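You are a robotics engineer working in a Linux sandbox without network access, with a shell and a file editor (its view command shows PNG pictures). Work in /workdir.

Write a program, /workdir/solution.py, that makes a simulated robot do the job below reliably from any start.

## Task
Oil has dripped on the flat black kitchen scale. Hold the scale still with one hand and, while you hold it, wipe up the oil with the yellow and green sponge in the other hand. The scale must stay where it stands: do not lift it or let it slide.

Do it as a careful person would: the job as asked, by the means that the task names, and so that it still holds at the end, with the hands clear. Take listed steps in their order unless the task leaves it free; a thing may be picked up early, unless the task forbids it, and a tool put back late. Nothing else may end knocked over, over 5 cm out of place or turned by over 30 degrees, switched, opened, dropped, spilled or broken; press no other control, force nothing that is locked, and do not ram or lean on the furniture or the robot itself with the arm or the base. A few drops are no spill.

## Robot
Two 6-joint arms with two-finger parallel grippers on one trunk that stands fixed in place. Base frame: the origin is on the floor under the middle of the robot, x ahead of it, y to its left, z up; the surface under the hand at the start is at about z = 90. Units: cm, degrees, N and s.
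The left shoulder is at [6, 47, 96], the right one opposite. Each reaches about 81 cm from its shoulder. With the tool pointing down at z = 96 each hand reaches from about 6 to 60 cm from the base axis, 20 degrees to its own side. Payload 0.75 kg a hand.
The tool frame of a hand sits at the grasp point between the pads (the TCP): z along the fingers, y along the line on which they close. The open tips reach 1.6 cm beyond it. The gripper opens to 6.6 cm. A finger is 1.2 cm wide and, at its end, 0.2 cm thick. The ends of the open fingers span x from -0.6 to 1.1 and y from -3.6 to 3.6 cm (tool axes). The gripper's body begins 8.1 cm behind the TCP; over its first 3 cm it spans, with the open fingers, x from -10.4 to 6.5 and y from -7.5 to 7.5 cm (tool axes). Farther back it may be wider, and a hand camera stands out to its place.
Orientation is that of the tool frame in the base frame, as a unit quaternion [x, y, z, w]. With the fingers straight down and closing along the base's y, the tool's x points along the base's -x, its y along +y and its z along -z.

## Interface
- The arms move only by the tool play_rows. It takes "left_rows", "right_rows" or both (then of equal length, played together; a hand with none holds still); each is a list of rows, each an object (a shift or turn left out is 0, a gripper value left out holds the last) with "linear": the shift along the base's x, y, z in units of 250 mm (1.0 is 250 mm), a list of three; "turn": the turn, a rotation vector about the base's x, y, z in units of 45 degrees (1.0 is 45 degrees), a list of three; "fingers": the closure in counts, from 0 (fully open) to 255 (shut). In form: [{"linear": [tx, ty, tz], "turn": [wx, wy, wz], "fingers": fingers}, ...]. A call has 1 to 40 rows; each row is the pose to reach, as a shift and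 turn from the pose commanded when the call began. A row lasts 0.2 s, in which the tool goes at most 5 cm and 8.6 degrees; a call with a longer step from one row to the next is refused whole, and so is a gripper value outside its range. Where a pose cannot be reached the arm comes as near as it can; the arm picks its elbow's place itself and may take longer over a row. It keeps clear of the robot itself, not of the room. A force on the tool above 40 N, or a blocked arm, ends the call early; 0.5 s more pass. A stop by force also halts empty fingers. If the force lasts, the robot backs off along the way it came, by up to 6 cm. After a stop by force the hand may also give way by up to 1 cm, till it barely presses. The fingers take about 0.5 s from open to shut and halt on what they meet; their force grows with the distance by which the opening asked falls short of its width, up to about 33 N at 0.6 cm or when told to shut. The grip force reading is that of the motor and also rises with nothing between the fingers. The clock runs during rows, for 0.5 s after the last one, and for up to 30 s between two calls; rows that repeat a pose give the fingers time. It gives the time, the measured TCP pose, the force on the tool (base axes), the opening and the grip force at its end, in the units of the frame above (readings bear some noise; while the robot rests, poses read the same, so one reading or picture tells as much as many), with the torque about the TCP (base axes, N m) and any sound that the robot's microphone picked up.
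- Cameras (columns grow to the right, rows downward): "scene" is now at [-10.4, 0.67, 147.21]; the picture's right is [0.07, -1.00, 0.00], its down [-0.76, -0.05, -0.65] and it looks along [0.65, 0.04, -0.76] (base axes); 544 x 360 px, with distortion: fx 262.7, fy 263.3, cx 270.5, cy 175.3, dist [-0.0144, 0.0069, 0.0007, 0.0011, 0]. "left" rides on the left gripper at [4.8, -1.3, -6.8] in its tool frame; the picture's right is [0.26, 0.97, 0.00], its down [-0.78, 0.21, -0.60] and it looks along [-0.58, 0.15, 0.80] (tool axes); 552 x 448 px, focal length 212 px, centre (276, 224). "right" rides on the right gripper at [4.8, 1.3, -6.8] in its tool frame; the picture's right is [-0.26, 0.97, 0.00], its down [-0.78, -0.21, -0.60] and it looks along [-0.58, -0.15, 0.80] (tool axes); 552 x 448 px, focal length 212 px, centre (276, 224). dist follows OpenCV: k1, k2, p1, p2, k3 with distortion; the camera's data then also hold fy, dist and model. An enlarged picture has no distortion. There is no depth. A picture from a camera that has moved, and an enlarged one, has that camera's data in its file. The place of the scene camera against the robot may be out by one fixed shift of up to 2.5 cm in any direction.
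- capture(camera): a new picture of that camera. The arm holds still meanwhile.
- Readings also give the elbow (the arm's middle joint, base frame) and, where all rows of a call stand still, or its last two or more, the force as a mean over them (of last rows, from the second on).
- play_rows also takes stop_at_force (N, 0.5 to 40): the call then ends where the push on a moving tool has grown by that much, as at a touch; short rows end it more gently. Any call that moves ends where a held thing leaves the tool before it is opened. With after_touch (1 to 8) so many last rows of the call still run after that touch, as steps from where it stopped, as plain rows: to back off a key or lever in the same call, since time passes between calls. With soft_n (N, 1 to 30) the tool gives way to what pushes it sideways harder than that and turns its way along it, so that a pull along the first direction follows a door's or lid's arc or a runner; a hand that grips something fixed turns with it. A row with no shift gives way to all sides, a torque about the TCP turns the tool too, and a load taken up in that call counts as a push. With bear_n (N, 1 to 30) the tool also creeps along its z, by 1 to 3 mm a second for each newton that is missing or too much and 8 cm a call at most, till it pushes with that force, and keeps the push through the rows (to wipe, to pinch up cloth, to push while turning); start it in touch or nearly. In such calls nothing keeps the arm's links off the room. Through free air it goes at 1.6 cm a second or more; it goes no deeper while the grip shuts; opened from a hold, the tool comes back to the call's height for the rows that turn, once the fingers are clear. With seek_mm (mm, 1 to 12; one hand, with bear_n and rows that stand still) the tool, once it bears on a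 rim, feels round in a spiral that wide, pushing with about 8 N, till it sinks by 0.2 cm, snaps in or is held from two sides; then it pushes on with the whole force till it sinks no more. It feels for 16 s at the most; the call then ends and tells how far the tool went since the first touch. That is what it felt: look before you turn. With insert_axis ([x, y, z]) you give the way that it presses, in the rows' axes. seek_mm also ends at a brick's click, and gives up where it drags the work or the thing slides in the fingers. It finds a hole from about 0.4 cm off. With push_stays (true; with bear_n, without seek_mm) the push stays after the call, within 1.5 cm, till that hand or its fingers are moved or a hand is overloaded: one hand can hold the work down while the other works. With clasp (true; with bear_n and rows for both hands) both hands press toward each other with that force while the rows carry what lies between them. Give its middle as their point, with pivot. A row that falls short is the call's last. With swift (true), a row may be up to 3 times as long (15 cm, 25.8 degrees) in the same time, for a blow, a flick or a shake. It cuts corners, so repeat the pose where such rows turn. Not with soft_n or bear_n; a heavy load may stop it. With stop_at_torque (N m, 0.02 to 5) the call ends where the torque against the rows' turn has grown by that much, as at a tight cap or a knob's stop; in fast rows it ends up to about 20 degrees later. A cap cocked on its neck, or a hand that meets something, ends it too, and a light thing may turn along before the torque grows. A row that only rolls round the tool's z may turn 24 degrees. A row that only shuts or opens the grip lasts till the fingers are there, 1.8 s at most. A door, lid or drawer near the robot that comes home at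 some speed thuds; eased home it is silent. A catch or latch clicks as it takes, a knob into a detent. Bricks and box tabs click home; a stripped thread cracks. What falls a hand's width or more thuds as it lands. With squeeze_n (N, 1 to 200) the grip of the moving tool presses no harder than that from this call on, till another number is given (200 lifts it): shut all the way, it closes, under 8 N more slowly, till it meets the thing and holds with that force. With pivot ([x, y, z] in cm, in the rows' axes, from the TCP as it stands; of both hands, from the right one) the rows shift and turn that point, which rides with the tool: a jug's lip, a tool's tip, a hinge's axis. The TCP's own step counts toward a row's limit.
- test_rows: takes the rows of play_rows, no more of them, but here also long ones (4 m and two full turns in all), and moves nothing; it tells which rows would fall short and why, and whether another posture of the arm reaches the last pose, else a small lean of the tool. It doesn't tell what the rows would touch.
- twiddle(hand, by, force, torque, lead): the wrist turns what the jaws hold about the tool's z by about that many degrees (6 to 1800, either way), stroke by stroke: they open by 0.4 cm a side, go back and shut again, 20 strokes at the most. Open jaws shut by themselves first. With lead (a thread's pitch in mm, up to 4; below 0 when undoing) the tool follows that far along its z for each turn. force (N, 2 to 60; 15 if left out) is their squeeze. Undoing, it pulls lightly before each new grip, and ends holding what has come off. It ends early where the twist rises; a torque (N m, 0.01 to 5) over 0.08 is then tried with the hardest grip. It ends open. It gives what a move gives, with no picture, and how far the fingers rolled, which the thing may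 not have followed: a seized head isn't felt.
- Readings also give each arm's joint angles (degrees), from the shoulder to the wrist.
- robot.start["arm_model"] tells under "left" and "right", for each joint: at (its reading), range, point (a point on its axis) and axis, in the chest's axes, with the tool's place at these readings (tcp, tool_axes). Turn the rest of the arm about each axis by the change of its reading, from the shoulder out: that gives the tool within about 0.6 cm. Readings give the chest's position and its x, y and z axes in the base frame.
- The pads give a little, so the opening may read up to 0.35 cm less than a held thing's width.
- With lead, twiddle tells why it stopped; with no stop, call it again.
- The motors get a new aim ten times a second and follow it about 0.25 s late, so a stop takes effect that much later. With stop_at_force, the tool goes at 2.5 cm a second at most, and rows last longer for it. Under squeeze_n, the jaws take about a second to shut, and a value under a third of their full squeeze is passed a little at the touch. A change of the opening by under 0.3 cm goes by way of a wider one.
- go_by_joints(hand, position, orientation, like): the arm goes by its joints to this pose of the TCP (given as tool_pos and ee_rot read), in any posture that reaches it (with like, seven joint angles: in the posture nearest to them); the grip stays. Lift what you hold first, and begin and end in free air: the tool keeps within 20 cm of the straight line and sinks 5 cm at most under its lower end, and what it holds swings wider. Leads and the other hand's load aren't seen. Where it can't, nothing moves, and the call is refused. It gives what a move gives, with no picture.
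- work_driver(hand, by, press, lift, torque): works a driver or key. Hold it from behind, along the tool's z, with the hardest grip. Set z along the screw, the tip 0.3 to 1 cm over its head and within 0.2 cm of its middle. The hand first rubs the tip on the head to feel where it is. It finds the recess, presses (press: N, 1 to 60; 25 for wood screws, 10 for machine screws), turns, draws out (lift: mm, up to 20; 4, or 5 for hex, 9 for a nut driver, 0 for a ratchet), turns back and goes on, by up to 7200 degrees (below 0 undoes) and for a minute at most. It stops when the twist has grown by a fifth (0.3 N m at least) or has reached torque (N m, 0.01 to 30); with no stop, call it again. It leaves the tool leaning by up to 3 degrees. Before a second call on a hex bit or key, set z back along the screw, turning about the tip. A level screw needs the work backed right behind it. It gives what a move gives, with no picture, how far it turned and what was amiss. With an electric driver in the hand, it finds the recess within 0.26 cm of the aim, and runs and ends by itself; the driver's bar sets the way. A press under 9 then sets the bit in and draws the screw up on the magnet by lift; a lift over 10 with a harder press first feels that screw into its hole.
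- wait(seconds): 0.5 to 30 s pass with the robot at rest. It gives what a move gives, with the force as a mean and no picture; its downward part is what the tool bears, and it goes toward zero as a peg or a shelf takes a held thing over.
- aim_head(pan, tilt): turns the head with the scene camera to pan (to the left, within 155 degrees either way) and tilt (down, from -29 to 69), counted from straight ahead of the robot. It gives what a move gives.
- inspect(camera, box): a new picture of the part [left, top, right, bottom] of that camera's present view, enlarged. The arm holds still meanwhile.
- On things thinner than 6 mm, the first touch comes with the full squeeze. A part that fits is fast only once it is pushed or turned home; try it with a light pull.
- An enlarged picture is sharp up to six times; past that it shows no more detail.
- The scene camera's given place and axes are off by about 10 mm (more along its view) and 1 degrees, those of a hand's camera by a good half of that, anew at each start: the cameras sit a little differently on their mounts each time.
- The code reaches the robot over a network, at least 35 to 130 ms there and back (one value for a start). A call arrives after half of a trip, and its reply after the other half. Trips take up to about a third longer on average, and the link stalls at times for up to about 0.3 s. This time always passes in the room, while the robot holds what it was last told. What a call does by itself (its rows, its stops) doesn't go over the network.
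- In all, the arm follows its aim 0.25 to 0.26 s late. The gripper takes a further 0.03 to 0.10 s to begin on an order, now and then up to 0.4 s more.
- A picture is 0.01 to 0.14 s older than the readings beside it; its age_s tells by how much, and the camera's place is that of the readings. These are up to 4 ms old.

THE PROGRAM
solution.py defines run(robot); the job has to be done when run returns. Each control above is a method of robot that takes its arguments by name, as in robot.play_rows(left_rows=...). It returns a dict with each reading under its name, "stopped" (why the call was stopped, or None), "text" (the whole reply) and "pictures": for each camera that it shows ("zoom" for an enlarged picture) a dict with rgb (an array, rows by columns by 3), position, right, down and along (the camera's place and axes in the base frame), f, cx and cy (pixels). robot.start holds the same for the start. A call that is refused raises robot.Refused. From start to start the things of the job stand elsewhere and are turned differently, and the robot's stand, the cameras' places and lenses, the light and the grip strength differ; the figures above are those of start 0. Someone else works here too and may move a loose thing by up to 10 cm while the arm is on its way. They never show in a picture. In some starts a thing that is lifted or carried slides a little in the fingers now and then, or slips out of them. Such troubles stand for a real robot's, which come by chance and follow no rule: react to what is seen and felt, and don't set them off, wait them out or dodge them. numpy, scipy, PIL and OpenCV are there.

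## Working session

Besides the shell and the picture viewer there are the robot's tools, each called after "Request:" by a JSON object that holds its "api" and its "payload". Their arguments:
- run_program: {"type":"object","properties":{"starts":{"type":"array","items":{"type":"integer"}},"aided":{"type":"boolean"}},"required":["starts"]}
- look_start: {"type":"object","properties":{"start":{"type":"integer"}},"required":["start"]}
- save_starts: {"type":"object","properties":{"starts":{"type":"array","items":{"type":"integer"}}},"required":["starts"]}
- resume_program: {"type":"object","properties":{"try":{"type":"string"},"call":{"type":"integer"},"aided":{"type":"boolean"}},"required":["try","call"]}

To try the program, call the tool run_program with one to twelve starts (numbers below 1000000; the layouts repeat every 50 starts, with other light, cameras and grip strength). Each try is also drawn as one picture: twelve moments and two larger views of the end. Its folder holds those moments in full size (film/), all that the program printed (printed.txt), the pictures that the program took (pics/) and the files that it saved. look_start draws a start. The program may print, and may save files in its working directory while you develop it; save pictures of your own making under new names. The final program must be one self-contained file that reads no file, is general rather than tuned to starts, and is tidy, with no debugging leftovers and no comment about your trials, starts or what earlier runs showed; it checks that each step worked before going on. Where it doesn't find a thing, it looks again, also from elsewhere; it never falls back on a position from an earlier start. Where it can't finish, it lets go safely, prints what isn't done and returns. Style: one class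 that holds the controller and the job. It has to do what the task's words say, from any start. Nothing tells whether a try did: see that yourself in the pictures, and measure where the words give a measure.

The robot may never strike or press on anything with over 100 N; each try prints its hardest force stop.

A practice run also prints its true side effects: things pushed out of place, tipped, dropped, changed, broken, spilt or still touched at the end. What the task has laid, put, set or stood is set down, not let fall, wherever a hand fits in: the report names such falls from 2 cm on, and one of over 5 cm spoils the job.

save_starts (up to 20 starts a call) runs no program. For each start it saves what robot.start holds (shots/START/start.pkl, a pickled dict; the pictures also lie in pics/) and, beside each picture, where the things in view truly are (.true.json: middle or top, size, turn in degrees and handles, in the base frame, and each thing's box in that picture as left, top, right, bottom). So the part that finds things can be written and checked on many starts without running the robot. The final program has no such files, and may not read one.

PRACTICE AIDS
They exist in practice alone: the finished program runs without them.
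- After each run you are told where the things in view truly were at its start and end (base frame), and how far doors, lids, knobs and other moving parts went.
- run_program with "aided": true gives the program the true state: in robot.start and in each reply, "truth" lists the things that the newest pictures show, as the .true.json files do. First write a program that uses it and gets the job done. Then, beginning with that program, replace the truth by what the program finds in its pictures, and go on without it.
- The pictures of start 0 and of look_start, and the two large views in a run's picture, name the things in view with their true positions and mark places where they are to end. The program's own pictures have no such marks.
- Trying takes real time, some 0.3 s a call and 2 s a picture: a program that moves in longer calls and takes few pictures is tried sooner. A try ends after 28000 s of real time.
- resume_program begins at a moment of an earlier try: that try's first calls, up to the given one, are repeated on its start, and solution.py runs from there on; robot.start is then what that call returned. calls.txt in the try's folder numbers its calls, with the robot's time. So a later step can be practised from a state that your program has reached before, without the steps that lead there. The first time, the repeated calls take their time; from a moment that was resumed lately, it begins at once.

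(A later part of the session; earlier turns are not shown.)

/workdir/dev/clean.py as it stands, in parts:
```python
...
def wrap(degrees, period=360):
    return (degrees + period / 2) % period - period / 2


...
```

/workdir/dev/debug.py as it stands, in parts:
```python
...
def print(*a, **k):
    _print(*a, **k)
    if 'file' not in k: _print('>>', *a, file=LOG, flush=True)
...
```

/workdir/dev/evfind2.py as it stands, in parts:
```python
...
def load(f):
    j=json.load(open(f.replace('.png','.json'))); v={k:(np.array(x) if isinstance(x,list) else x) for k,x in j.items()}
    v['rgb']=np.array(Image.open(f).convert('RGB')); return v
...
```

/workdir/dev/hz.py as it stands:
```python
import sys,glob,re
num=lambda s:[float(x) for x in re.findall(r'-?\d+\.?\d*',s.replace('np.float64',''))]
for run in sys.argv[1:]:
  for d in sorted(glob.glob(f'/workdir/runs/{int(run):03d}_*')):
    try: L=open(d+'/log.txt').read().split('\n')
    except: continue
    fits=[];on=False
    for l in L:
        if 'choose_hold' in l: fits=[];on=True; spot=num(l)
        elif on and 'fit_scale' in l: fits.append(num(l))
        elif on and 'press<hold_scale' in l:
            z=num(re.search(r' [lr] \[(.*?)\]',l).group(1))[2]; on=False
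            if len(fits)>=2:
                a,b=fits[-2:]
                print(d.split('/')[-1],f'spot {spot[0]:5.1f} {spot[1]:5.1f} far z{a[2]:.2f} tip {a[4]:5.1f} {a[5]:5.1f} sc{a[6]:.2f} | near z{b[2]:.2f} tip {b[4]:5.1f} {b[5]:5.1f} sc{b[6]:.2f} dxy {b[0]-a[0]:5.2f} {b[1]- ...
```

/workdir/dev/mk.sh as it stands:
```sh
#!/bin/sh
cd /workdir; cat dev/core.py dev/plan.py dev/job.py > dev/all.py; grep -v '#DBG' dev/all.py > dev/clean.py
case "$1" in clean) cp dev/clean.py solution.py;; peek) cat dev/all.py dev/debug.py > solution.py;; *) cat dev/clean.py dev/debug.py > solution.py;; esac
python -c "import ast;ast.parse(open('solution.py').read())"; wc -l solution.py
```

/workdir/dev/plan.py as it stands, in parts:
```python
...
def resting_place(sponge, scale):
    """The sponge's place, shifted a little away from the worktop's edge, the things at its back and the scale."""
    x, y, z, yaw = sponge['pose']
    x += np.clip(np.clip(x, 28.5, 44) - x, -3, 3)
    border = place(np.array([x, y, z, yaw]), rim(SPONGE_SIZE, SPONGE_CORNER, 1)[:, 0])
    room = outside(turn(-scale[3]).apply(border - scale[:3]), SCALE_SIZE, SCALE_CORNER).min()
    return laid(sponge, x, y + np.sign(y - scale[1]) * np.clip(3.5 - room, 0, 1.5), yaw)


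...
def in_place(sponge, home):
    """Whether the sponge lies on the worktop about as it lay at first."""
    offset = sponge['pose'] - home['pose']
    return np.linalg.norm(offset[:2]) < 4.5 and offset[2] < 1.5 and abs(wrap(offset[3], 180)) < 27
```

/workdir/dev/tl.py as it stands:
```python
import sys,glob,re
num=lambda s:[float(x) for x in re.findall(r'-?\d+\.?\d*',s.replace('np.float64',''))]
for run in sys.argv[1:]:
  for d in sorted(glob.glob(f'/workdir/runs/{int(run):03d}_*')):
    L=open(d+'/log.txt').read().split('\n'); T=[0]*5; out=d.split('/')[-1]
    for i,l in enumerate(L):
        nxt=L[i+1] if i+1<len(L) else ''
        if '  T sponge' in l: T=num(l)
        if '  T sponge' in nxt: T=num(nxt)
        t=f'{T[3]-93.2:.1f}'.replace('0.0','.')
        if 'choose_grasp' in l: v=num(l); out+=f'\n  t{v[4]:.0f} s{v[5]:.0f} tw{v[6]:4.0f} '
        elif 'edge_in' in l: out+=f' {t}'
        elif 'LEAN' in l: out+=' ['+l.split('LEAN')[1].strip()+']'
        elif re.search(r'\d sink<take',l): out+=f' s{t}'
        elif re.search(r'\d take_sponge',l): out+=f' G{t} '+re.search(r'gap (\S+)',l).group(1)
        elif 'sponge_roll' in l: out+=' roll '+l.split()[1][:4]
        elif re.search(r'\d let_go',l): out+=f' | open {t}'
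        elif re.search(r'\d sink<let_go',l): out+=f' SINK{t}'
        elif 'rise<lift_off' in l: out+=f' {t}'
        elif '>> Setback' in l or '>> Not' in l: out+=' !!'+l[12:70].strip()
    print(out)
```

```bash
cd /workdir; python dev/sm.py 59 | sed 's/nudged.*dyaw//'
```

```text
102: oil[19.2] oil[18.98]
   G t32 tw-42 y-7 -4 roll 11.3 gap 3.4 c95.7 y-13 roll 12.1 gap 3.4 c96.7 y-10 | rel c94.3 t98.2 ->91.6,93.2 y-3 sc1.00 dz0.5 sc0.99 dz0.5 sc1.00 dz0.6
   G t32 tw-38 y-3 -5 roll 14.4 gap 3.51 c95.7 y-6 roll 15.6 gap 3.44 c96.1 y-8 | rel c94.0 t98.1 ->91.6,93.2 y-4 sc1.00 dz0.4 sc1.00 dz0.4 sc1.00 dz0.6
   G t32 tw-41 y-4 -5 roll 11.4 gap 3.44 c95.9 y-12 roll 12.0 gap 3.4 c96.4 y-11 | rel c94.3 t98.1 ->91.6,93.2 y-5 sc1.00 dz0.4 sc1.00 dz0.5 sc1.00 dz0.7
   G t32 tw-41 y-5 -5 roll 11.1 gap 3.48 c95.8 y-11 roll 15.9 gap 3.48 c96.5 y-10 | rel c94.5 t98.4 ->91.6,93.2 y-1 sc0.99 dz0.4 sc0.99 dz0.5 sc0.99 dz0.6
   G t32 tw-37 y-1 -5 roll 16.7 gap 3.33 c95.8 y-9 roll 17.7 gap 3.29 c96.3 y-10 | rel c94.4 t98.3 ->91.6,93.2 y0 sc0.98 dz0.4 sc0.99 dz0.4 sc1.00 dz0.6
109: oil[19.57] oil[19.65]
   G t32 tw-56 y-3 -4 roll 16.6 gap 3.65 c95.1 y-15 roll 18.1 gap 3.65 c96.0 y-10 | rel c93.9 t98.0 ->91.6,93.2 y1 sc1.00 dz0.0 sc0.99 dz0.1 sc0.99 dz0.3
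   G t32 tw-50 y1 -2 roll 15.7 gap 3.65 c94.8 y-7 roll 17.3 gap 3.65 c96.0 y-8 | rel c94.0 t98.1 ->91.6,93.2 y22 sc1.00 dz-0.1 sc1.00 dz-0.1 sc1.00 dz0.1
   G t32 tw-28 y22 1 roll 3.44 gap 3.91 c95.3 y19 roll 6.04 gap 3.91 c97.0 y-5 | rel c94.3 t98.1 ->91.6,93.2 y-3 sc0.99 dz-0.1 sc0.99 dz-0.0 sc1.00 dz0.2
   G t32 tw-55 y-3 -3 roll 16.3 gap 3.61 c95.0 y-14 roll 17.8 gap 3.61 c95.9 y-12 | rel c94.0 t98.1 ->91.6,93.2 y3 sc0.99 dz0.0 sc0.99 dz0.0 sc0.98 dz0.2
   G t32 tw-49 y3 -3 roll 14.6 gap 3.69 c95.0 y-5 roll 16.5 gap 3.69 c95.9 y-9 | rel c94.0 t98.1 ->91.6,93.2 y16 sc1.00 dz-0.1 sc1.00 dz-0.1 sc1.00 dz0.1
131: oil[19.33] oil[19.07]
   G t40 tw-57 y-17 -3 roll 12.2 gap 3.69 c95.2 y-23 roll 13.9 gap 3.43 c96.2 y-24 | rel c94.2 t98.3 ->91.6,93.2 y-17 sc0.99 dz0.3 sc0.94 dz0.3 sc1.00 dz0.5
   G t40 tw-56 y-17 -3 roll 14.8 gap 3.56 c95.3 y-23 roll 14.9 gap 3.48 c96.1 y-25 | rel c94.1 t98.2 ->91.6,93.2 y-25 sc1.00 dz0.3 sc1.00 dz0.3 sc1.00 dz0.5
   G t40 tw-64 y-25 -3 roll 15.6 gap 3.56 c95.8 y-31 roll 15.3 gap 3.56 c95.9 y-24 | rel c94.0 t98.1 ->91.6,93.2 y-22 sc1.00 dz0.4 sc1.00 dz0.4 sc1.00 dz0.5
   G t40 tw-61 y-22 -3 roll 13.0 gap 3.54 c95.6 y-28 roll 13.7 gap 3.46 c95.7 y-24 | rel c94.2 t98.3 ->91.6,93.2 y-20 sc1.00 dz0.4 sc0.99 dz0.4 sc0.96 dz0.5
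   G t40 tw-60 y-20 -4 roll 15.7 gap 3.69 c95.6 y-27 roll 17.6 gap 3.59 c96.0 y-24 | rel c94.1 t98.2 ->91.6,93.2 y-30 sc0.99 dz0.3 sc1.00 dz0.3 sc1.00 dz0.5
132: oil[18.96] oil[18.77]
   G t43 tw-88 y-54 -5 roll 18.2 gap 3.85 c94.9 y-66 roll 18.7 gap 3.74 c96.1 y-62 | rel c94.1 t98.2 ->91.6,93.2 y-66 sc0.99 dz-0.2 sc1.00 dz-0.2 sc1.00 dz-0.0
   G t43 tw-101 y-66 -4 roll 15.7 gap 3.78 c94.4 y-74 roll 17.7 gap 3.64 c96.0 y-63 | rel c93.9 t97.8 ->91.6,93.2 y-58 sc1.00 dz-0.3 sc0.99 dz-0.3 sc1.00 dz-0.1
   G t43 tw-92 y-58 -5 roll 11.6 gap 3.74 c95.1 y-68 roll 10.9 gap 3.71 c96.5 y-61 | rel c94.1 t98.0 ->91.6,93.2 y-53 sc1.00 dz-0.2 sc1.00 dz-0.2 sc1.00 dz-0.1
   G t43 tw-87 y-53 -5 roll 17.0 gap 3.85 c94.9 y-60 roll 16.9 gap 3.81 c96.2 y-57 | rel c94.1 t98.3 ->91.6,93.2 y-55 sc0.95 dz-0.2 sc0.95 dz-0.2 sc0.99 dz-0.1
   G t43 tw-90 y-55 -4 roll 12.0 gap 3.74 c95.3 y-63 roll 12.4 gap 3.71 c96.5 y-60 | rel c94.2 t98.0 ->91.6,93.2 y-26 sc0.81 dz-0.2 sc0.95 dz-0.3 sc0.99 dz-0.2
66: oil[19.24] oil[19.38]
   G t32 tw-87 y-58 -5 roll 15.1 gap 4.16 c94.4 y-72 roll 15.7 gap 4.16 c96.3 y-70 | rel c93.7 t97.6 ->91.6,93.2 y-67 sc1.00 dz-1.4 sc1.00 dz-1.4 sc1.00 dz-1.2
   G t32 tw-98 y-67 -7 roll 16.8 gap 3.99 c94.0 y-83 roll 15.8 gap 3.99 c96.1 y-70 | rel c93.6 t97.3 ->91.6,93.2 y-65 sc1.00 dz-1.3 sc1.00 dz-1.3 sc0.99 dz-1.1
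   G t32 tw-96 y-65 -6 roll 14.5 gap 4.14 c94.1 y-75 roll 14.4 gap 4.14 c96.1 y-70 | rel c93.7 t97.6 ->91.6,93.2 y-66 sc1.00 dz-1.4 sc1.00 dz-1.4 sc1.00 dz-1.2
   G t32 tw-97 y-66 -6 roll 12.9 gap 4.33 c94.2 y-81 roll 11.9 gap 4.33 c96.3 y-69 | rel c93.9 t97.9 ->91.6,93.2 y-61 sc0.99 dz-1.4 sc1.00 dz-1.4 sc1.00 dz-1.2
   G t32 tw-92 y-61 -6 roll 8.77 gap 4.31 c95.0 y-71 roll 8.40 gap 4.31 c96.7 y-65 | rel c94.1 t97.8 ->91.6,93.2 y-53 sc1.00 dz-1.4 sc0.99 dz-1.4 sc1.00 dz-1.3
95: oil[18.79] oil[18.84]
   G t32 tw-90 y-56
   G t32 tw-91 y-57 -5 roll 25.3 gap 3.43 c95.0 y-68 roll 26.8 gap 3.28 c95.2 y-67 | rel c93.8 t97.7 ->91.6,93.2 y-55 sc0.81 dz0.0 sc1.00 dz-0.0 sc0.43 dz0.1
   G t32 tw-91 y-55 -4 roll 19.9 gap 3.78 c95.3 y-63 roll 20.3 gap 3.55 c94.4 y-60 | rel c93.7 t97.6 ->91.6,93.2 y-58 sc0.99 dz-0.0 sc1.00 dz-0.0 sc1.00 dz0.2
   G t32 tw-94 y-58 -4 roll 23.1 gap 3.71 c95.6 y-65 roll 24.3 gap 3.39 c95.4 y-61 | rel c93.8 t97.7 ->91.6,93.2 y-58 sc1.00 dz-0.0 sc1.00 dz-0.0 sc1.00 dz0.2
   G t32 tw-94 y-58 -5 roll 24.6 gap 3.39 c95.0 y-68 roll 26.1 gap 3.39 c95.7 y-62 | rel c93.8 t97.9 ->91.6,93.2 y-63 sc1.00 dz0.0 sc0.62 dz0.3 sc0.84 dz0.2
   G t32 tw-99 y-63 -5 roll 25.6 gap 3.47 c95.2 y-71 roll 25.1 gap 3.47 c95.6 y-61 | rel c93.9 t97.9 ->91.6,93.2 y-61 sc0.82 dz0.2 sc0.99 dz-0.0 sc0.43 dz0.2
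```

```bash
cd /workdir; for s in 95 102 109 132; do echo $s; grep -A1 "let_go<set_down" runs/059_start$s/log.txt | grep "T sponge" ; done; for r in 058 049; do echo $r; grep -A1 " let_go<set_down" runs/${r}_start95/log.txt | grep "T sponge"; done; grep -B1 -A3 "hover_over_sponge" runs/059_start95/log.txt | grep fit_sponge | head -3;  grep -A1 "lift_off" runs/059_start95/log.txt | grep fit_sponge
```

```text
95
      T sponge [46.8, -17.0, 91.6] top 93.2 yaw -55
      T sponge [47.7, -16.7, 91.6] top 93.2 yaw -58
      T sponge [47.4, -16.5, 91.6] top 93.2 yaw -58
      T sponge [47.1, -17.1, 91.6] top 93.2 yaw -63
      T sponge [47.0, -16.8, 91.6] top 93.2 yaw -61
102
      T sponge [44.2, -20.0, 91.6] top 93.2 yaw -3
      T sponge [43.2, -19.8, 91.6] top 93.2 yaw -4
      T sponge [44.1, -19.9, 91.6] top 93.2 yaw -5
      T sponge [44.2, -20.0, 91.6] top 93.2 yaw -1
      T sponge [44.0, -20.2, 91.6] top 93.2 yaw 0
109
      T sponge [29.1, -18.2, 91.6] top 93.2 yaw 1
      T sponge [29.4, -19.2, 91.6] top 93.2 yaw 22
      T sponge [28.5, -17.4, 91.6] top 93.2 yaw -3
      T sponge [28.9, -18.3, 91.6] top 93.2 yaw 3
      T sponge [29.3, -19.1, 91.6] top 93.2 yaw 16
132
      T sponge [44.1, -21.8, 91.6] top 93.2 yaw -66
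      T sponge [44.0, -22.0, 91.6] top 93.2 yaw -58
      T sponge [43.9, -22.1, 91.6] top 93.2 yaw -53
      T sponge [43.6, -21.7, 91.6] top 93.2 yaw -55
      T sponge [43.8, -23.1, 91.6] top 93.2 yaw -26
058
      T sponge [47.1, -16.6, 91.6] top 93.2 yaw -78
      T sponge [46.8, -17.0, 91.6] top 93.2 yaw -63
      T sponge [46.5, -17.8, 91.6] top 93.2 yaw -63
      T sponge [46.8, -16.6, 91.6] top 93.2 yaw -63
      T sponge [47.2, -17.0, 91.6] top 93.2 yaw -78
049
      T sponge [48.7, -16.5, 91.6] top 93.2 yaw -66
      T sponge [48.3, -16.0, 91.6] top 93.2 yaw -63
      T sponge [48.6, -16.0, 91.6] top 93.2 yaw -67
      T sponge [48.4, -16.1, 91.6] top 93.2 yaw -64
      T sponge [48.4, -16.0, 91.6] top 93.2 yaw -65
    fit_sponge [ 52.64 -16.09  95.08 123.72] tip [0. 0.] sc 1.00 seen 1.00 m 0.00
    fit_sponge [ 51.27 -15.27  94.45 124.19] tip [-1.83  0.96] sc 1.00 seen 1.00 m 0.00
    fit_sponge [ 46.42 -19.66  95.55 122.88] tip [-0.  0.] sc 1.00 seen 1.00 m 0.00
    fit_sponge [ 46.88 -16.57  93.71 304.2 ] tip [-0.03  0.7 ] sc 0.81 seen 1.00 m 0.00
    fit_sponge [ 46.94 -16.65  93.67 304.41] tip [-0.35  0.32] sc 1.00 seen 1.00 m 0.00
    fit_sponge [ 47.26 -16.62  93.84 304.48] tip [-1.13  0.34] sc 0.43 seen 1.00 m 0.00
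    fit_sponge [ 47.74 -16.42  93.7  301.57] tip [-0.79  0.8 ] sc 0.99 seen 1.00 m 0.00
    fit_sponge [ 47.76 -16.42  93.71 301.44] tip [-0.66  0.48] sc 1.00 seen 1.00 m 0.00
    fit_sponge [ 47.76 -16.71  93.96 301.43] tip [-1.97  0.47] sc 1.00 seen 1.00 m 0.00
    fit_sponge [ 47.51 -16.2   93.7  301.85] tip [-0.51  0.34] sc 1.00 seen 1.00 m 0.00
    fit_sponge [ 47.51 -16.2   93.7  301.86] tip [-0.52  0.34] sc 1.00 seen 1.00 m 0.00
    fit_sponge [ 47.45 -16.48  93.88 301.77] tip [-2.08  0.54] sc 1.00 seen 1.00 m 0.00
    fit_sponge [ 47.17 -16.78  93.7  296.57] tip [-0.71  0.74] sc 1.00 seen 1.00 m 0.00
    fit_sponge [ 47.19 -16.46  93.98 295.93] tip [-0.77  0.08] sc 0.62 seen 1.00 m 0.00
    fit_sponge [ 47.26 -16.98  93.86 296.43] tip [-1.69  0.6 ] sc 0.84 seen 1.00 m 0.00
    fit_sponge [ 47.1  -16.32  93.85 298.91] tip [-0.65  0.07] sc 0.82 seen 1.00 m 0.00
    fit_sponge [ 47.12 -16.5   93.67 299.37] tip [-0.36  0.09] sc 0.99 seen 1.00 m 0.00
    fit_sponge [ 47.53 -16.45  93.93 299.6 ] tip [-1.3   0.55] sc 0.43 seen 1.00 m 0.00
```

```bash
cd /workdir; python - <<'E'
s=open('dev/plan.py').read()
s=s.replace("x += np.clip(np.clip(x, 28.5, 44) - x, -3, 3)","x += np.clip(np.clip(x, 28.5, 44) - x, -2, 2)")
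s=s.replace("np.linalg.norm(offset[:2]) < 4.5 and offset[2] < 1.5 and abs(wrap(offset[3], 180)) < 27","np.linalg.norm(offset[:2]) < 4.2 and offset[2] < 1.5 and abs(wrap(offset[3], 180)) < 25")
open('dev/plan.py','w').write(s)
import json
for s in range(50):
    for t in json.load(open(f'shots/{s}/pics/000_scene.true.json'))['things']:
        if t['name']=='sponge' and t['centre'][0]>45.5: print(s,t['centre'])
E
dev/mk.sh; for f in core plan job; do cp dev/$f.py dev/${f}_v60.py; done
```

```text
0 [47.0, -7.9, 91.6]
2 [46.9, -18.8, 91.6]
13 [46.7, -8.6, 91.6]
15 [46.9, -13.2, 91.6]
16 [45.8, -24.6, 91.6]
25 [45.8, -23.9, 91.6]
43 [47.5, -19.0, 91.6]
45 [51.6, -15.7, 91.6]
47 [47.8, -27.7, 91.6]
1090 solution.py
```

Request:
{"api": "run_program", "payload": {"starts": [125,195,150,152,135,136,138,139,141,142,143,144], "aided": true}}

```text
start 125: the program ran to its end; ended at 113 s after 81 calls; force stops 0; side effects: none; picture: runs/060_start125/film.png
truly, at the start (base frame, cm): sponge middle [45.8, -23.9, 91.6]; kitchen scale middle [44.4, 5.6, 90.9], turned -104.0 degrees; kitchen scale tare button middle [34.7, 2.3, 91.9], slid to -0.0 (shut 0.0, open 0.2); cordless stick blender middle [67.5, -38.5, 108.5], turned -90.0 degrees; jug of lye solution middle [64.0, 30.0, 97.2], turned 110.0 degrees; saucepan of soap batter middle [68.5, -31.4, 96.3], turned -90.0 degrees
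truly, at the end (base frame, cm): sponge middle [44.4, -23.5, 91.6]; kitchen scale middle [44.5, 5.5, 90.9], turned -104.0 degrees; kitchen scale tare button middle [34.8, 2.2, 91.9], slid to -0.0 (shut 0.0, open 0.2); splash goggles middle [56.6, 49.1, 91.9], turned -87.0 degrees; cordless stick blender middle [67.5, -38.5, 108.5], turned -90.0 degrees; jug of lye solution middle [64.0, 30.0, 97.2], turned 110.0 degrees; saucepan of soap batter middle [68.5, -31.4, 96.3], turned -90.0 degrees
truly, parts that move: kitchen scale tare button slides from 0 (shut) to 2 (open) mm: -0 at the start, -0 to -0 on the way, -0 at the end
Done: wiping up the oil.
Done: putting the sponge back.
Done: taking the hands away.

start 195: the program ran to its end; ended at 154 s after 104 calls; force stops 0; side effects: none; picture: runs/060_start195/film.png
truly, at the start (base frame, cm): sponge middle [51.6, -15.7, 91.6]; kitchen scale middle [48.3, 4.1, 90.9], turned 100.0 degrees; kitchen scale tare button middle [55.8, 11.0, 91.9], slid to -0.0 (shut 0.0, open 0.2); probe thermometer middle [63.0, -92.1, 90.9], turned -90.0 degrees
truly, at the end (base frame, cm): sponge middle [50.1, -17.4, 91.6]; kitchen scale middle [48.4, 4.0, 90.9], turned 100.0 degrees; splash goggles middle [61.6, 49.1, 91.9], turned -87.0 degrees; kitchen scale tare button middle [55.8, 11.0, 91.9], slid to -0.0 (shut 0.0, open 0.2); jug of lye solution middle [69.0, 30.0, 97.2], turned 110.0 degrees; cordless stick blender middle [72.5, -38.5, 108.5], turned -90.0 degrees
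truly, parts that move: kitchen scale tare button slides from 0 (shut) to 2 (open) mm: -0 at the start, -0 to -0 on the way, -0 at the end
Done: wiping up the oil.
Done: putting the sponge back.
Done: taking the hands away.

start 150: the program ran to its end; ended at 143 s after 99 calls; force stops 0; side effects: none; picture: runs/060_start150/film.png
truly, at the start (base frame, cm): sponge middle [47.0, -7.9, 91.6]; kitchen scale middle [43.0, 10.0, 90.9], turned -90.0 degrees; kitchen scale tare button middle [34.4, 4.5, 91.9], slid to -0.0 (shut 0.0, open 0.2); probe thermometer middle [58.0, -87.1, 90.9], turned -90.0 degrees; spatula with a wooden handle middle [73.5, -68.5, 90.6], turned -178.0 degrees
truly, at the end (base frame, cm): sponge middle [44.5, -7.7, 91.6]; kitchen scale middle [43.1, 9.9, 90.9], turned -90.0 degrees; kitchen scale tare button middle [34.5, 4.5, 91.9], slid to -0.0 (shut 0.0, open 0.2); splash goggles middle [56.6, 54.1, 91.9], turned -87.0 degrees; jug of lye solution middle [64.0, 35.0, 97.2], turned 110.0 degrees; cordless stick blender middle [67.5, -33.5, 108.5], turned -90.0 degrees
truly, parts that move: kitchen scale tare button slides from 0 (shut) to 2 (open) mm: -0 at the start, -0 to -0 on the way, -0 at the end
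Done: wiping up the oil.
Done: putting the sponge back.
Done: taking the hands away.

start 152: the program ran to its end; ended at 146 s after 102 calls; force stops 0; side effects: none; picture: runs/060_start152/film.png
truly, at the start (base frame, cm): sponge middle [46.9, -18.8, 91.6]; kitchen scale middle [42.0, 3.3, 90.9], turned -40.0 degrees; kitchen scale tare button middle [40.7, -6.8, 91.9], slid to -0.0 (shut 0.0, open 0.2); probe thermometer middle [58.0, -92.1, 90.9], turned -90.0 degrees; jug of lye solution middle [64.0, 30.0, 97.2], turned 110.0 degrees
truly, at the end (base frame, cm): sponge middle [45.1, -19.6, 91.6]; kitchen scale middle [42.0, 3.2, 90.9], turned -41.0 degrees; splash goggles middle [56.6, 49.1, 91.9], turned -87.0 degrees; jug of lye solution middle [64.0, 30.0, 97.2], turned 110.0 degrees; cordless stick blender middle [67.5, -38.5, 108.5], turned -90.0 degrees; kitchen scale tare button middle [40.6, -6.9, 91.9], slid to -0.0 (shut 0.0, open 0.2); saucepan of soap batter middle [68.5, -31.4, 96.3], turned -90.0 degrees; lid middle [68.0, 54.0, 113.3], turned -70.0 degrees
truly, parts that move: kitchen scale tare button slides from 0 (shut) to 2 (open) mm: -0 at the start, -0 to -0 on the way, -0 at the end
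Setback: the left fingers did not come to rest on the scale.
Done: wiping up the oil.
Done: putting the sponge back.
Done: taking the hands away.

start 135: the program ran to its end; ended at 117 s after 82 calls; force stops 0; side effects: none; picture: runs/060_start135/film.png
truly, at the start (base frame, cm): sponge middle [41.7, -15.2, 91.6]; kitchen scale middle [44.6, 11.0, 90.9], turned 101.0 degrees; kitchen scale tare button middle [52.0, 18.1, 91.9], slid to -0.0 (shut 0.0, open 0.2)
truly, at the end (base frame, cm): sponge middle [41.4, -14.4, 91.6]; kitchen scale middle [44.7, 10.9, 90.9], turned 101.0 degrees; kitchen scale tare button middle [52.1, 18.0, 91.9], slid to -0.0 (shut 0.0, open 0.2); splash goggles middle [56.6, 54.1, 91.9], turned -87.0 degrees; jug of lye solution middle [64.0, 35.0, 97.2], turned 110.0 degrees; cordless stick blender middle [67.5, -33.5, 108.5], turned -90.0 degrees
truly, parts that move: kitchen scale tare button slides from 0 (shut) to 2 (open) mm: -0 at the start, -0 to -0 on the way, -0 at the end; blender's run key slides from 0 (shut) to 2 (open) mm: -0 at the start, -0 to -0 on the way, -0 at the end
Done: wiping up the oil.
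Done: putting the sponge back.
Done: taking the hands away.

start 136: the program ran to its end; ended at 115 s after 79 calls; force stops 0; side effects: none; picture: runs/060_start136/film.png
truly, at the start (base frame, cm): sponge middle [37.8, -16.7, 91.6]; kitchen scale middle [42.9, 6.9, 90.9], turned -97.0 degrees; kitchen scale tare button middle [33.7, 2.5, 91.9], slid to -0.0 (shut 0.0, open 0.2); jug of lye solution middle [64.0, 30.0, 97.2], turned 110.0 degrees
truly, at the end (base frame, cm): sponge middle [37.7, -17.2, 91.6]; kitchen scale middle [43.0, 6.8, 90.9], turned -97.0 degrees; splash goggles middle [56.6, 49.1, 91.9], turned -87.0 degrees; kitchen scale tare button middle [33.8, 2.4, 91.9], slid to -0.0 (shut 0.0, open 0.2); jug of lye solution middle [64.0, 30.0, 97.2], turned 110.0 degrees; cordless stick blender middle [67.5, -38.5, 108.5], turned -90.0 degrees; lid middle [68.0, 54.0, 113.3], turned -70.0 degrees; saucepan of soap batter middle [68.5, -31.5, 96.3], turned -90.0 degrees
truly, parts that move: kitchen scale tare button slides from 0 (shut) to 2 (open) mm: -0 at the start, -0 to -0 on the way, -0 at the end
Done: wiping up the oil.
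Done: putting the sponge back.
Done: taking the hands away.

start 138: the program ran to its end; ended at 113 s after 80 calls; force stops 0; side effects: none; picture: runs/060_start138/film.png
truly, at the start (base frame, cm): sponge middle [28.6, -19.8, 91.6]; kitchen scale middle [43.2, 3.5, 90.9], turned 171.0 degrees; kitchen scale tare button middle [39.1, 12.8, 91.9], slid to -0.0 (shut 0.0, open 0.2); jug of lye solution middle [64.0, 30.0, 97.2], turned 110.0 degrees
truly, at the end (base frame, cm): sponge middle [29.0, -20.9, 91.6]; kitchen scale middle [43.2, 3.5, 90.9], turned 171.0 degrees; kitchen scale tare button middle [39.1, 12.8, 91.9], slid to -0.0 (shut 0.0, open 0.2); splash goggles middle [56.6, 49.1, 91.9], turned -87.0 degrees; cordless stick blender middle [67.5, -38.5, 108.5], turned -90.0 degrees; jug of lye solution middle [64.0, 30.0, 97.2], turned 110.0 degrees; saucepan of soap batter middle [68.5, -31.5, 96.3], turned -90.0 degrees
truly, parts that move: kitchen scale tare button slides from 0 (shut) to 2 (open) mm: -0 at the start, -0 to -0 on the way, -0 at the end; induction plate heat dial turns from 210 (shut) to 0 (open) degrees: 210 at the start, 210 to 210 on the way, 210 at the end
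Done: wiping up the oil.
Done: putting the sponge back.
Done: taking the hands away.

start 139: the program ran to its end; ended at 115 s after 81 calls; force stops 0; side effects: none; picture: runs/060_start139/film.png
truly, at the start (base frame, cm): sponge middle [38.6, -28.3, 91.6]; kitchen scale middle [43.0, 5.0, 90.9], turned -90.0 degrees; kitchen scale tare button middle [34.4, -0.5, 91.9], slid to -0.0 (shut 0.0, open 0.2); jug of lye solution middle [64.0, 30.0, 97.2], turned 110.0 degrees
truly, at the end (base frame, cm): sponge middle [38.8, -27.8, 91.6]; kitchen scale middle [43.1, 4.9, 90.9], turned -90.0 degrees; splash goggles middle [56.6, 49.1, 91.9], turned -87.0 degrees; jug of lye solution middle [64.0, 30.0, 97.2], turned 110.0 degrees; cordless stick blender middle [67.5, -38.5, 108.5], turned -90.0 degrees; kitchen scale tare button middle [34.5, -0.6, 91.9], slid to -0.0 (shut 0.0, open 0.2); saucepan of soap batter middle [68.5, -31.4, 96.3], turned -90.0 degrees; lid middle [68.0, 54.0, 113.3], turned -70.0 degrees
truly, parts that move: kitchen scale tare button slides from 0 (shut) to 2 (open) mm: -0 at the start, -0 to -0 on the way, -0 at the end
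Done: wiping up the oil.
Done: putting the sponge back.
Done: taking the hands away.

start 141: the program ran to its end; ended at 143 s after 102 calls; force stops 0; side effects: none; picture: runs/060_start141/film.png
truly, at the start (base frame, cm): sponge middle [41.9, -25.7, 91.6]; kitchen scale middle [41.7, -0.9, 90.9], turned -80.0 degrees; kitchen scale tare button middle [34.2, -7.8, 91.9], slid to -0.0 (shut 0.0, open 0.2); jug of lye solution middle [64.0, 25.0, 97.2], turned 110.0 degrees; cordless stick blender middle [67.5, -43.5, 108.5], turned -90.0 degrees
truly, at the end (base frame, cm): sponge middle [41.6, -25.6, 91.6]; kitchen scale middle [41.8, -1.0, 90.9], turned -80.0 degrees; splash goggles middle [56.6, 44.1, 91.9], turned -87.0 degrees; kitchen scale tare button middle [34.3, -7.9, 91.9], slid to -0.0 (shut 0.0, open 0.2); cordless stick blender middle [67.5, -43.5, 108.5], turned -90.0 degrees; jug of lye solution middle [64.0, 25.0, 97.2], turned 110.0 degrees; lid middle [68.0, 49.0, 113.3], turned -70.0 degrees; saucepan of soap batter middle [68.5, -36.5, 96.3], turned -90.0 degrees; bottle of olive oil middle [68.0, 49.0, 101.9], turned -70.0 degrees
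truly, parts that move: kitchen scale tare button slides from 0 (shut) to 2 (open) mm: -0 at the start, -0 to -0 on the way, -0 at the end
Setback: a finger caught the sponge's edge.
Done: wiping up the oil.
Done: putting the sponge back.
Done: taking the hands away.

start 142: the program ran to its end; ended at 109 s after 79 calls; force stops 0; side effects: none; picture: runs/060_start142/film.png
truly, at the start (base frame, cm): sponge middle [27.7, -17.3, 91.6]; kitchen scale middle [44.1, 4.5, 90.9], turned -107.0 degrees; kitchen scale tare button middle [34.3, 1.7, 91.9], slid to -0.0 (shut 0.0, open 0.2); cordless stick blender middle [67.5, -38.5, 108.5], turned -90.0 degrees; saucepan of soap batter middle [68.5, -31.5, 96.3], turned -90.0 degrees
truly, at the end (base frame, cm): sponge middle [28.8, -17.0, 91.6]; kitchen scale middle [44.2, 4.4, 90.9], turned -107.0 degrees; splash goggles middle [56.6, 49.1, 91.9], turned -87.0 degrees; kitchen scale tare button middle [34.3, 1.7, 91.9], slid to -0.0 (shut 0.0, open 0.2); jug of lye solution middle [64.0, 30.0, 97.2], turned 110.0 degrees; cordless stick blender middle [67.5, -38.5, 108.5], turned -90.0 degrees; saucepan of soap batter middle [68.5, -31.5, 96.3], turned -90.0 degrees
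truly, parts that move: kitchen scale tare button slides from 0 (shut) to 2 (open) mm: -0 at the start, -0 to -0 on the way, -0 at the end
Done: wiping up the oil.
Done: putting the sponge back.
Done: taking the hands away.

start 143: the program ran to its end; ended at 142 s after 97 calls; force stops 0; side effects: none; picture: runs/060_start143/film.png
truly, at the start (base frame, cm): sponge middle [47.5, -19.0, 91.6]; kitchen scale middle [46.6, 6.2, 90.9], turned -115.0 degrees; kitchen scale tare button middle [36.5, 4.8, 91.9], slid to -0.0 (shut 0.0, open 0.2)
truly, at the end (base frame, cm): sponge middle [45.2, -19.5, 91.6]; kitchen scale middle [46.7, 6.1, 90.9], turned -116.0 degrees; kitchen scale tare button middle [36.5, 4.8, 91.9], slid to -0.0 (shut 0.0, open 0.2); splash goggles middle [61.6, 49.1, 91.9], turned -87.0 degrees; jug of lye solution middle [69.0, 30.0, 97.2], turned 110.0 degrees; cordless stick blender middle [72.5, -38.5, 108.5], turned -90.0 degrees
truly, parts that move: kitchen scale tare button slides from 0 (shut) to 2 (open) mm: -0 at the start, -0 to -0 on the way, -0 at the end
Done: wiping up the oil.
Done: putting the sponge back.
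Done: taking the hands away.

start 144: the program ran to its end; ended at 115 s after 85 calls; force stops 0; side effects: none; picture: runs/060_start144/film.png
truly, at the start (base frame, cm): sponge middle [42.5, -22.6, 91.6]; kitchen scale middle [46.8, 10.4, 90.9], turned -117.0 degrees; kitchen scale tare button middle [36.6, 9.4, 91.9], slid to -0.0 (shut 0.0, open 0.2); probe thermometer middle [63.0, -87.1, 90.9], turned -90.0 degrees
truly, at the end (base frame, cm): sponge middle [42.6, -22.2, 91.6]; kitchen scale middle [46.8, 10.4, 90.9], turned -117.0 degrees; kitchen scale tare button middle [36.7, 9.4, 91.9], slid to -0.0 (shut 0.0, open 0.2); splash goggles middle [61.6, 54.1, 91.9], turned -87.0 degrees; jug of lye solution middle [69.0, 35.0, 97.2], turned 110.0 degrees; cordless stick blender middle [72.5, -33.5, 108.5], turned -90.0 degrees
truly, parts that move: kitchen scale tare button slides from 0 (shut) to 2 (open) mm: -0 at the start, -0 to -0 on the way, -0 at the end
Done: wiping up the oil.
Done: putting the sponge back.
Done: taking the hands away.
```

```bash
cd /workdir; python dev/sm.py 60 | sed 's/nudged.*dyaw//'; python dev/tl.py 60; python dev/hz.py 60 | cut -c1-170
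```

```text
125: oil[20.47] oil[20.38]
   G t32 tw24 y55 -0 roll 1.07 gap 3.6 c95.7 y53 oil[20.54] oil[] g3.6 oil[] g3.6 roll 1.50 gap 3.6 c95.7 y54 | rel c94.4 t98.0 ->91.6,93.2 y51 sc0.98 dz0.2 sc1.00 dz0.3 sc1.00 dz0.4
135: oil[19.54] oil[19.41]
   G t35 tw42 y86 roll 1.02 gap 3.7 c95.2 y-86 oil[19.6] oil[] g3.56 oil[0.09] g3.56 roll 0.93 gap 3.56 c95.4 y-89 | rel c93.9 t97.6 ->91.6,93.2 y76 sc1.00 dz-0.3 sc1.00 dz-0.2 sc0.99 dz-0.0
136: oil[19.67] oil[19.53]
   G t34 tw-84 y-40 -6 roll 20.1 gap 3.29 c94.8 y-50 oil[19.51] oil[] g3.29 oil[] g3.25 roll 20.6 gap 3.23 c95.4 y-44 | rel c93.8 t97.6 ->91.6,93.2 y-35 sc1.00 dz-0.2 sc1.00 dz-0.2 sc1.00 dz-0.0
138: oil[19.82] oil[19.67]
   G t32 tw74 y-56 5 roll -11. gap 4.14 c95.3 y-49 oil[19.83] oil[] g3.99 oil[] g3.99 roll -9.2 gap 3.99 c95.9 y-57 | rel c94.1 t98.0 ->91.6,93.2 y-56 sc0.99 dz0.2 sc1.00 dz0.3 sc1.00 dz0.5
139: oil[19.55] oil[19.51]
   G t32 tw22 y53 2 roll -0.6 gap 4.42 c95.6 y59 oil[19.6] oil[] g4.42 oil[] g4.42 roll 2.30 gap 4.42 c95.6 y57 | rel c94.1 t97.8 ->91.6,93.2 y60 sc0.96 dz-0.1 sc1.00 dz-0.1 sc1.00 dz0.1
141: oil[19.7] oil[19.73]
   G t32 tw3 y33 7 !!a finger caught the sponge's edge.
   G t32 tw14 y45 roll -1.5 gap 3.76 c95.6 y48 oil[20.01] oil[] g3.63 oil[] g3.65 roll -1.5 gap 3.65 c95.4 y35 | rel c94.3 t98.1 ->91.6,93.2 y28 sc0.99 dz-0.0 sc1.00 dz0.0 sc1.00 dz0.2
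142: oil[19.11] oil[18.86]
   G t32 tw-49 y6 -2 roll 6.28 gap 4.98 c96.0 y1 oil[19.14] oil[] g3.49 oil[] g3.46 roll 8.35 gap 3.46 c95.2 y4 | rel c94.3 t98.0 ->91.6,93.2 y3 sc0.99 dz-0.0 sc1.00 dz0.0 sc1.00 dz0.2
143: oil[19.58] oil[19.58]
   G t39 tw49 y82
   G t39 tw44 y81 roll -6.0 gap 4.21 c95.7 y-89 oil[19.72] oil[] g4.21 oil[] g4.21 roll -5.2 gap 4.21 c95.8 y87 | rel c94.1 t98.0 ->91.6,93.2 y76 sc1.00 dz0.3 sc1.00 dz0.4 sc1.00 dz0.5
144: oil[19.64] oil[19.48]
   G t39 tw16 y53 -2 roll 1.04 gap 3.66 c96.0 y52 oil[19.54] oil[] g3.66 oil[] g3.66 roll 2.45 gap 3.66 c94.8 y54 | rel c94.0 t97.6 ->91.6,93.2 y53 sc0.96 dz0.4 sc1.00 dz0.4 sc1.00 dz0.5
150: oil[18.27] oil[18.25]
   G t37 tw57 y-79
   G t37 tw50 y-80 3 roll -2.5 gap 4.46 c96.0 y-74 oil[18.25] oil[] g4.46 oil[] g4.46 roll -1.4 gap 4.46 c95.4 y-76 | rel c93.3 t96.9 ->91.6,93.2 y-75 sc0.97 dz0.1 sc0.95 dz0.1 sc1.00 dz0.2
152: oil[18.87] oil[18.59] !!the left fingers did not come to rest on the scale. oil[18.63] oil[18.66]
   G t32 tw-43 y-7 -3 roll 3.68 gap 3.48 c96.1 y-11 oil[18.87] oil[] g3.44 oil[] g3.44 roll 3.84 gap 3.44 c95.4 y-9 | rel c94.1 t97.8 ->91.6,93.2 y-12 sc1.00 dz0.5 sc1.00 dz0.5 sc1.00 dz0.7
195: oil[18.64] oil[18.64]
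   G t32 tw-91 y-56
   G t32 tw-92 y-56 -5 roll 9.92 gap 4.29 c95.9 y-66 oil[18.42] oil[] g4.29 oil[] g4.31 roll 8.08 gap 4.31 c95.5 y-62 | rel c94.1 t98.0 ->93.3,96.5 y-56 sc0.47 dz1.3 sc1.00 dz-1.5 sc1.00 dz-1.4 sc1.00 dz-1.2
060_start125
  t32 s1 tw  24  . . . . . . . [-0.1 h -1.3] s. s. G. 4.58 roll 1.07 roll 1.50 | open . . . .
060_start135
  t35 s1 tw  42  . . . . . . . [0.0 h -1.3] s. s. G. 4.45 roll 1.02 roll 0.93 | open . . . .
060_start136
  t34 s-1 tw -84  . . . . . . . [-0.1 h -1.3] s. s0.2 G0.1 4.45 roll 20.1 roll 20.6 | open . . .
060_start138
  t32 s1 tw  74  . . . . . . . [0.1 h -1.4] s0.1 s0.3 G0.2 4.56 roll -11. roll -9.2 | open . . . .
060_start139
  t32 s1 tw  22  . . . . . . . [0.3 h -1.4] s. s. G. 4.69 roll -0.6 roll 2.30 | open . . . .
060_start141
  t32 s1 tw   3  . . . . 0.2 0.6 0.9 [-10.1 h -1.2] . . !!a finger caught the sponge's edge.
  t32 s1 tw  14  . . . . . . . [-0.0 h -1.2] s. s0.1 G. 4.47 roll -1.5 roll -1.5 | open . . .
060_start142
  t32 s-1 tw -49  . . . . . . . [-0.3 h -1.2] s. s. G. 4.6 roll 6.28 roll 8.35 | open . . . .
060_start143
  t39 s1 tw  49 
  t39 s1 tw  44  . . . . . . . [-0.0 h -1.3] s. s. G. 4.67 roll -6.0 roll -5.2 | open . . .
060_start144
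  t39 s1 tw  16  . . . . . . . [-0.3 h -1.3] s. s. G. 4.55 roll 1.04 roll 2.45 | open . . . .
060_start150
  t37 s1 tw  57 
  t37 s1 tw  50  . . . . . . . [-0.3 h -1.5] s. s. G. 4.72 roll -2.5 roll -1.4 | open . . . .
060_start152 !!the left fingers did not come to rest on the scale.
  t32 s-1 tw -43  . . . . . . . [-0.3 h -1.3] s. s. G. 4.38 roll 3.68 roll 3.84 | open . . .
060_start195
  t32 s-1 tw -91 
  t32 s-1 tw -92  . . . . . . . [-1.0 h -1.1] s0.1 s. G. 4.71 roll 9.92 roll 8.08 | open 3.3 SINK0.2 SINK. . . .
060_start125 spot  -6.6  -8.7 far z90.94 tip  -5.7   1.9 sc0.99 | near z91.04 tip  -5.2   1.0 sc0.98 dxy -0.45 -0.29 dyaw -1.1 | z 92.51 z-far 1.57 z-near 1.47
060_start135 spot   6.5   8.9 far z92.56 tip  -1.9   1.1 sc0.99 | near z92.52 tip  -2.1   1.5 sc1.00 dxy -0.03  0.46 dyaw  0.7 | z 93.45 z-far 0.89 z-near 0.93
060_start136 spot  -6.5  -8.9 far z91.62 tip   2.5  -1.9 sc0.99 | near z91.94 tip   2.5  -2.1 sc0.99 dxy  0.41  0.40 dyaw  1.1 | z 93.55 z-far 1.93 z-near 1.61
060_start138 spot  -2.1  -9.1 far z91.36 tip  -1.2   2.6 sc0.99 | near z91.41 tip  -1.4   1.8 sc0.98 dxy  0.17 -0.13 dyaw -0.1 | z 93.04 z-far 1.68 z-near 1.63
060_start139 spot  -6.6  -8.7 far z92.18 tip  -0.1  -0.4 sc0.99 | near z91.99 tip   0.7  -0.3 sc0.99 dxy  0.27  0.62 dyaw  0.7 | z 93.36 z-far 1.18 z-near 1.37
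060_start141 spot  -6.5  -8.9 far z91.64 tip   0.8   0.1 sc0.93 | near z92.03 tip  -0.2  -0.5 sc0.98 dxy -0.04 -0.25 dyaw -0.4 | z 93.35 z-far 1.71 z-near 1.32
060_start142 spot  -6.4  -9.1 far z90.82 tip  -3.1   1.0 sc0.96 | near z91.08 tip  -3.0   0.4 sc0.97 dxy  0.04  0.08 dyaw -0.3 | z 92.57 z-far 1.75 z-near 1.49
060_start143 spot  -6.2  -9.1 far z91.31 tip   2.4  -3.8 sc1.00 | near z91.50 tip   3.0  -4.4 sc0.99 dxy  0.23  0.11 dyaw  0.1 | z 93.10 z-far 1.79 z-near 1.60
060_start144 spot  -6.5  -8.9 far z90.88 tip  -3.2   2.7 sc0.97 | near z91.03 tip  -2.9   2.5 sc0.98 dxy -0.14 -0.25 dyaw -0.8 | z 92.82 z-far 1.94 z-near 1.79
060_start150 spot  -6.6  -8.7 far z91.42 tip  -2.0   0.0 sc1.00 | near z91.44 tip  -1.4  -0.3 sc1.00 dxy -0.14 -0.05 dyaw -0.4 | z 92.94 z-far 1.52 z-near 1.50
060_start152 spot  -6.6   8.7 far z90.61 tip   4.0  -0.7 sc0.96 | near z90.72 tip   5.6  -1.8 sc0.76 dxy  0.37 -0.04 dyaw -1.1 | z 93.87 z-far 3.26 z-near 3.15
060_start152 spot  -6.6   8.7 far z91.51 tip   3.8  -1.5 sc1.00 | near z91.75 tip   5.2  -2.6 sc1.00 dxy  0.93  1.19 dyaw -1.0 | z 93.90 z-far 2.39 z-near 2.15
060_start195 spot   6.6   8.7 far z93.03 tip   3.0  -3.8 sc0.99 | near z92.14 tip   1.1  -0.8 sc1.00 dxy -0.67 -0.65 dyaw  2.9 | z 93.43 z-far 0.40 z-near 1.29
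```

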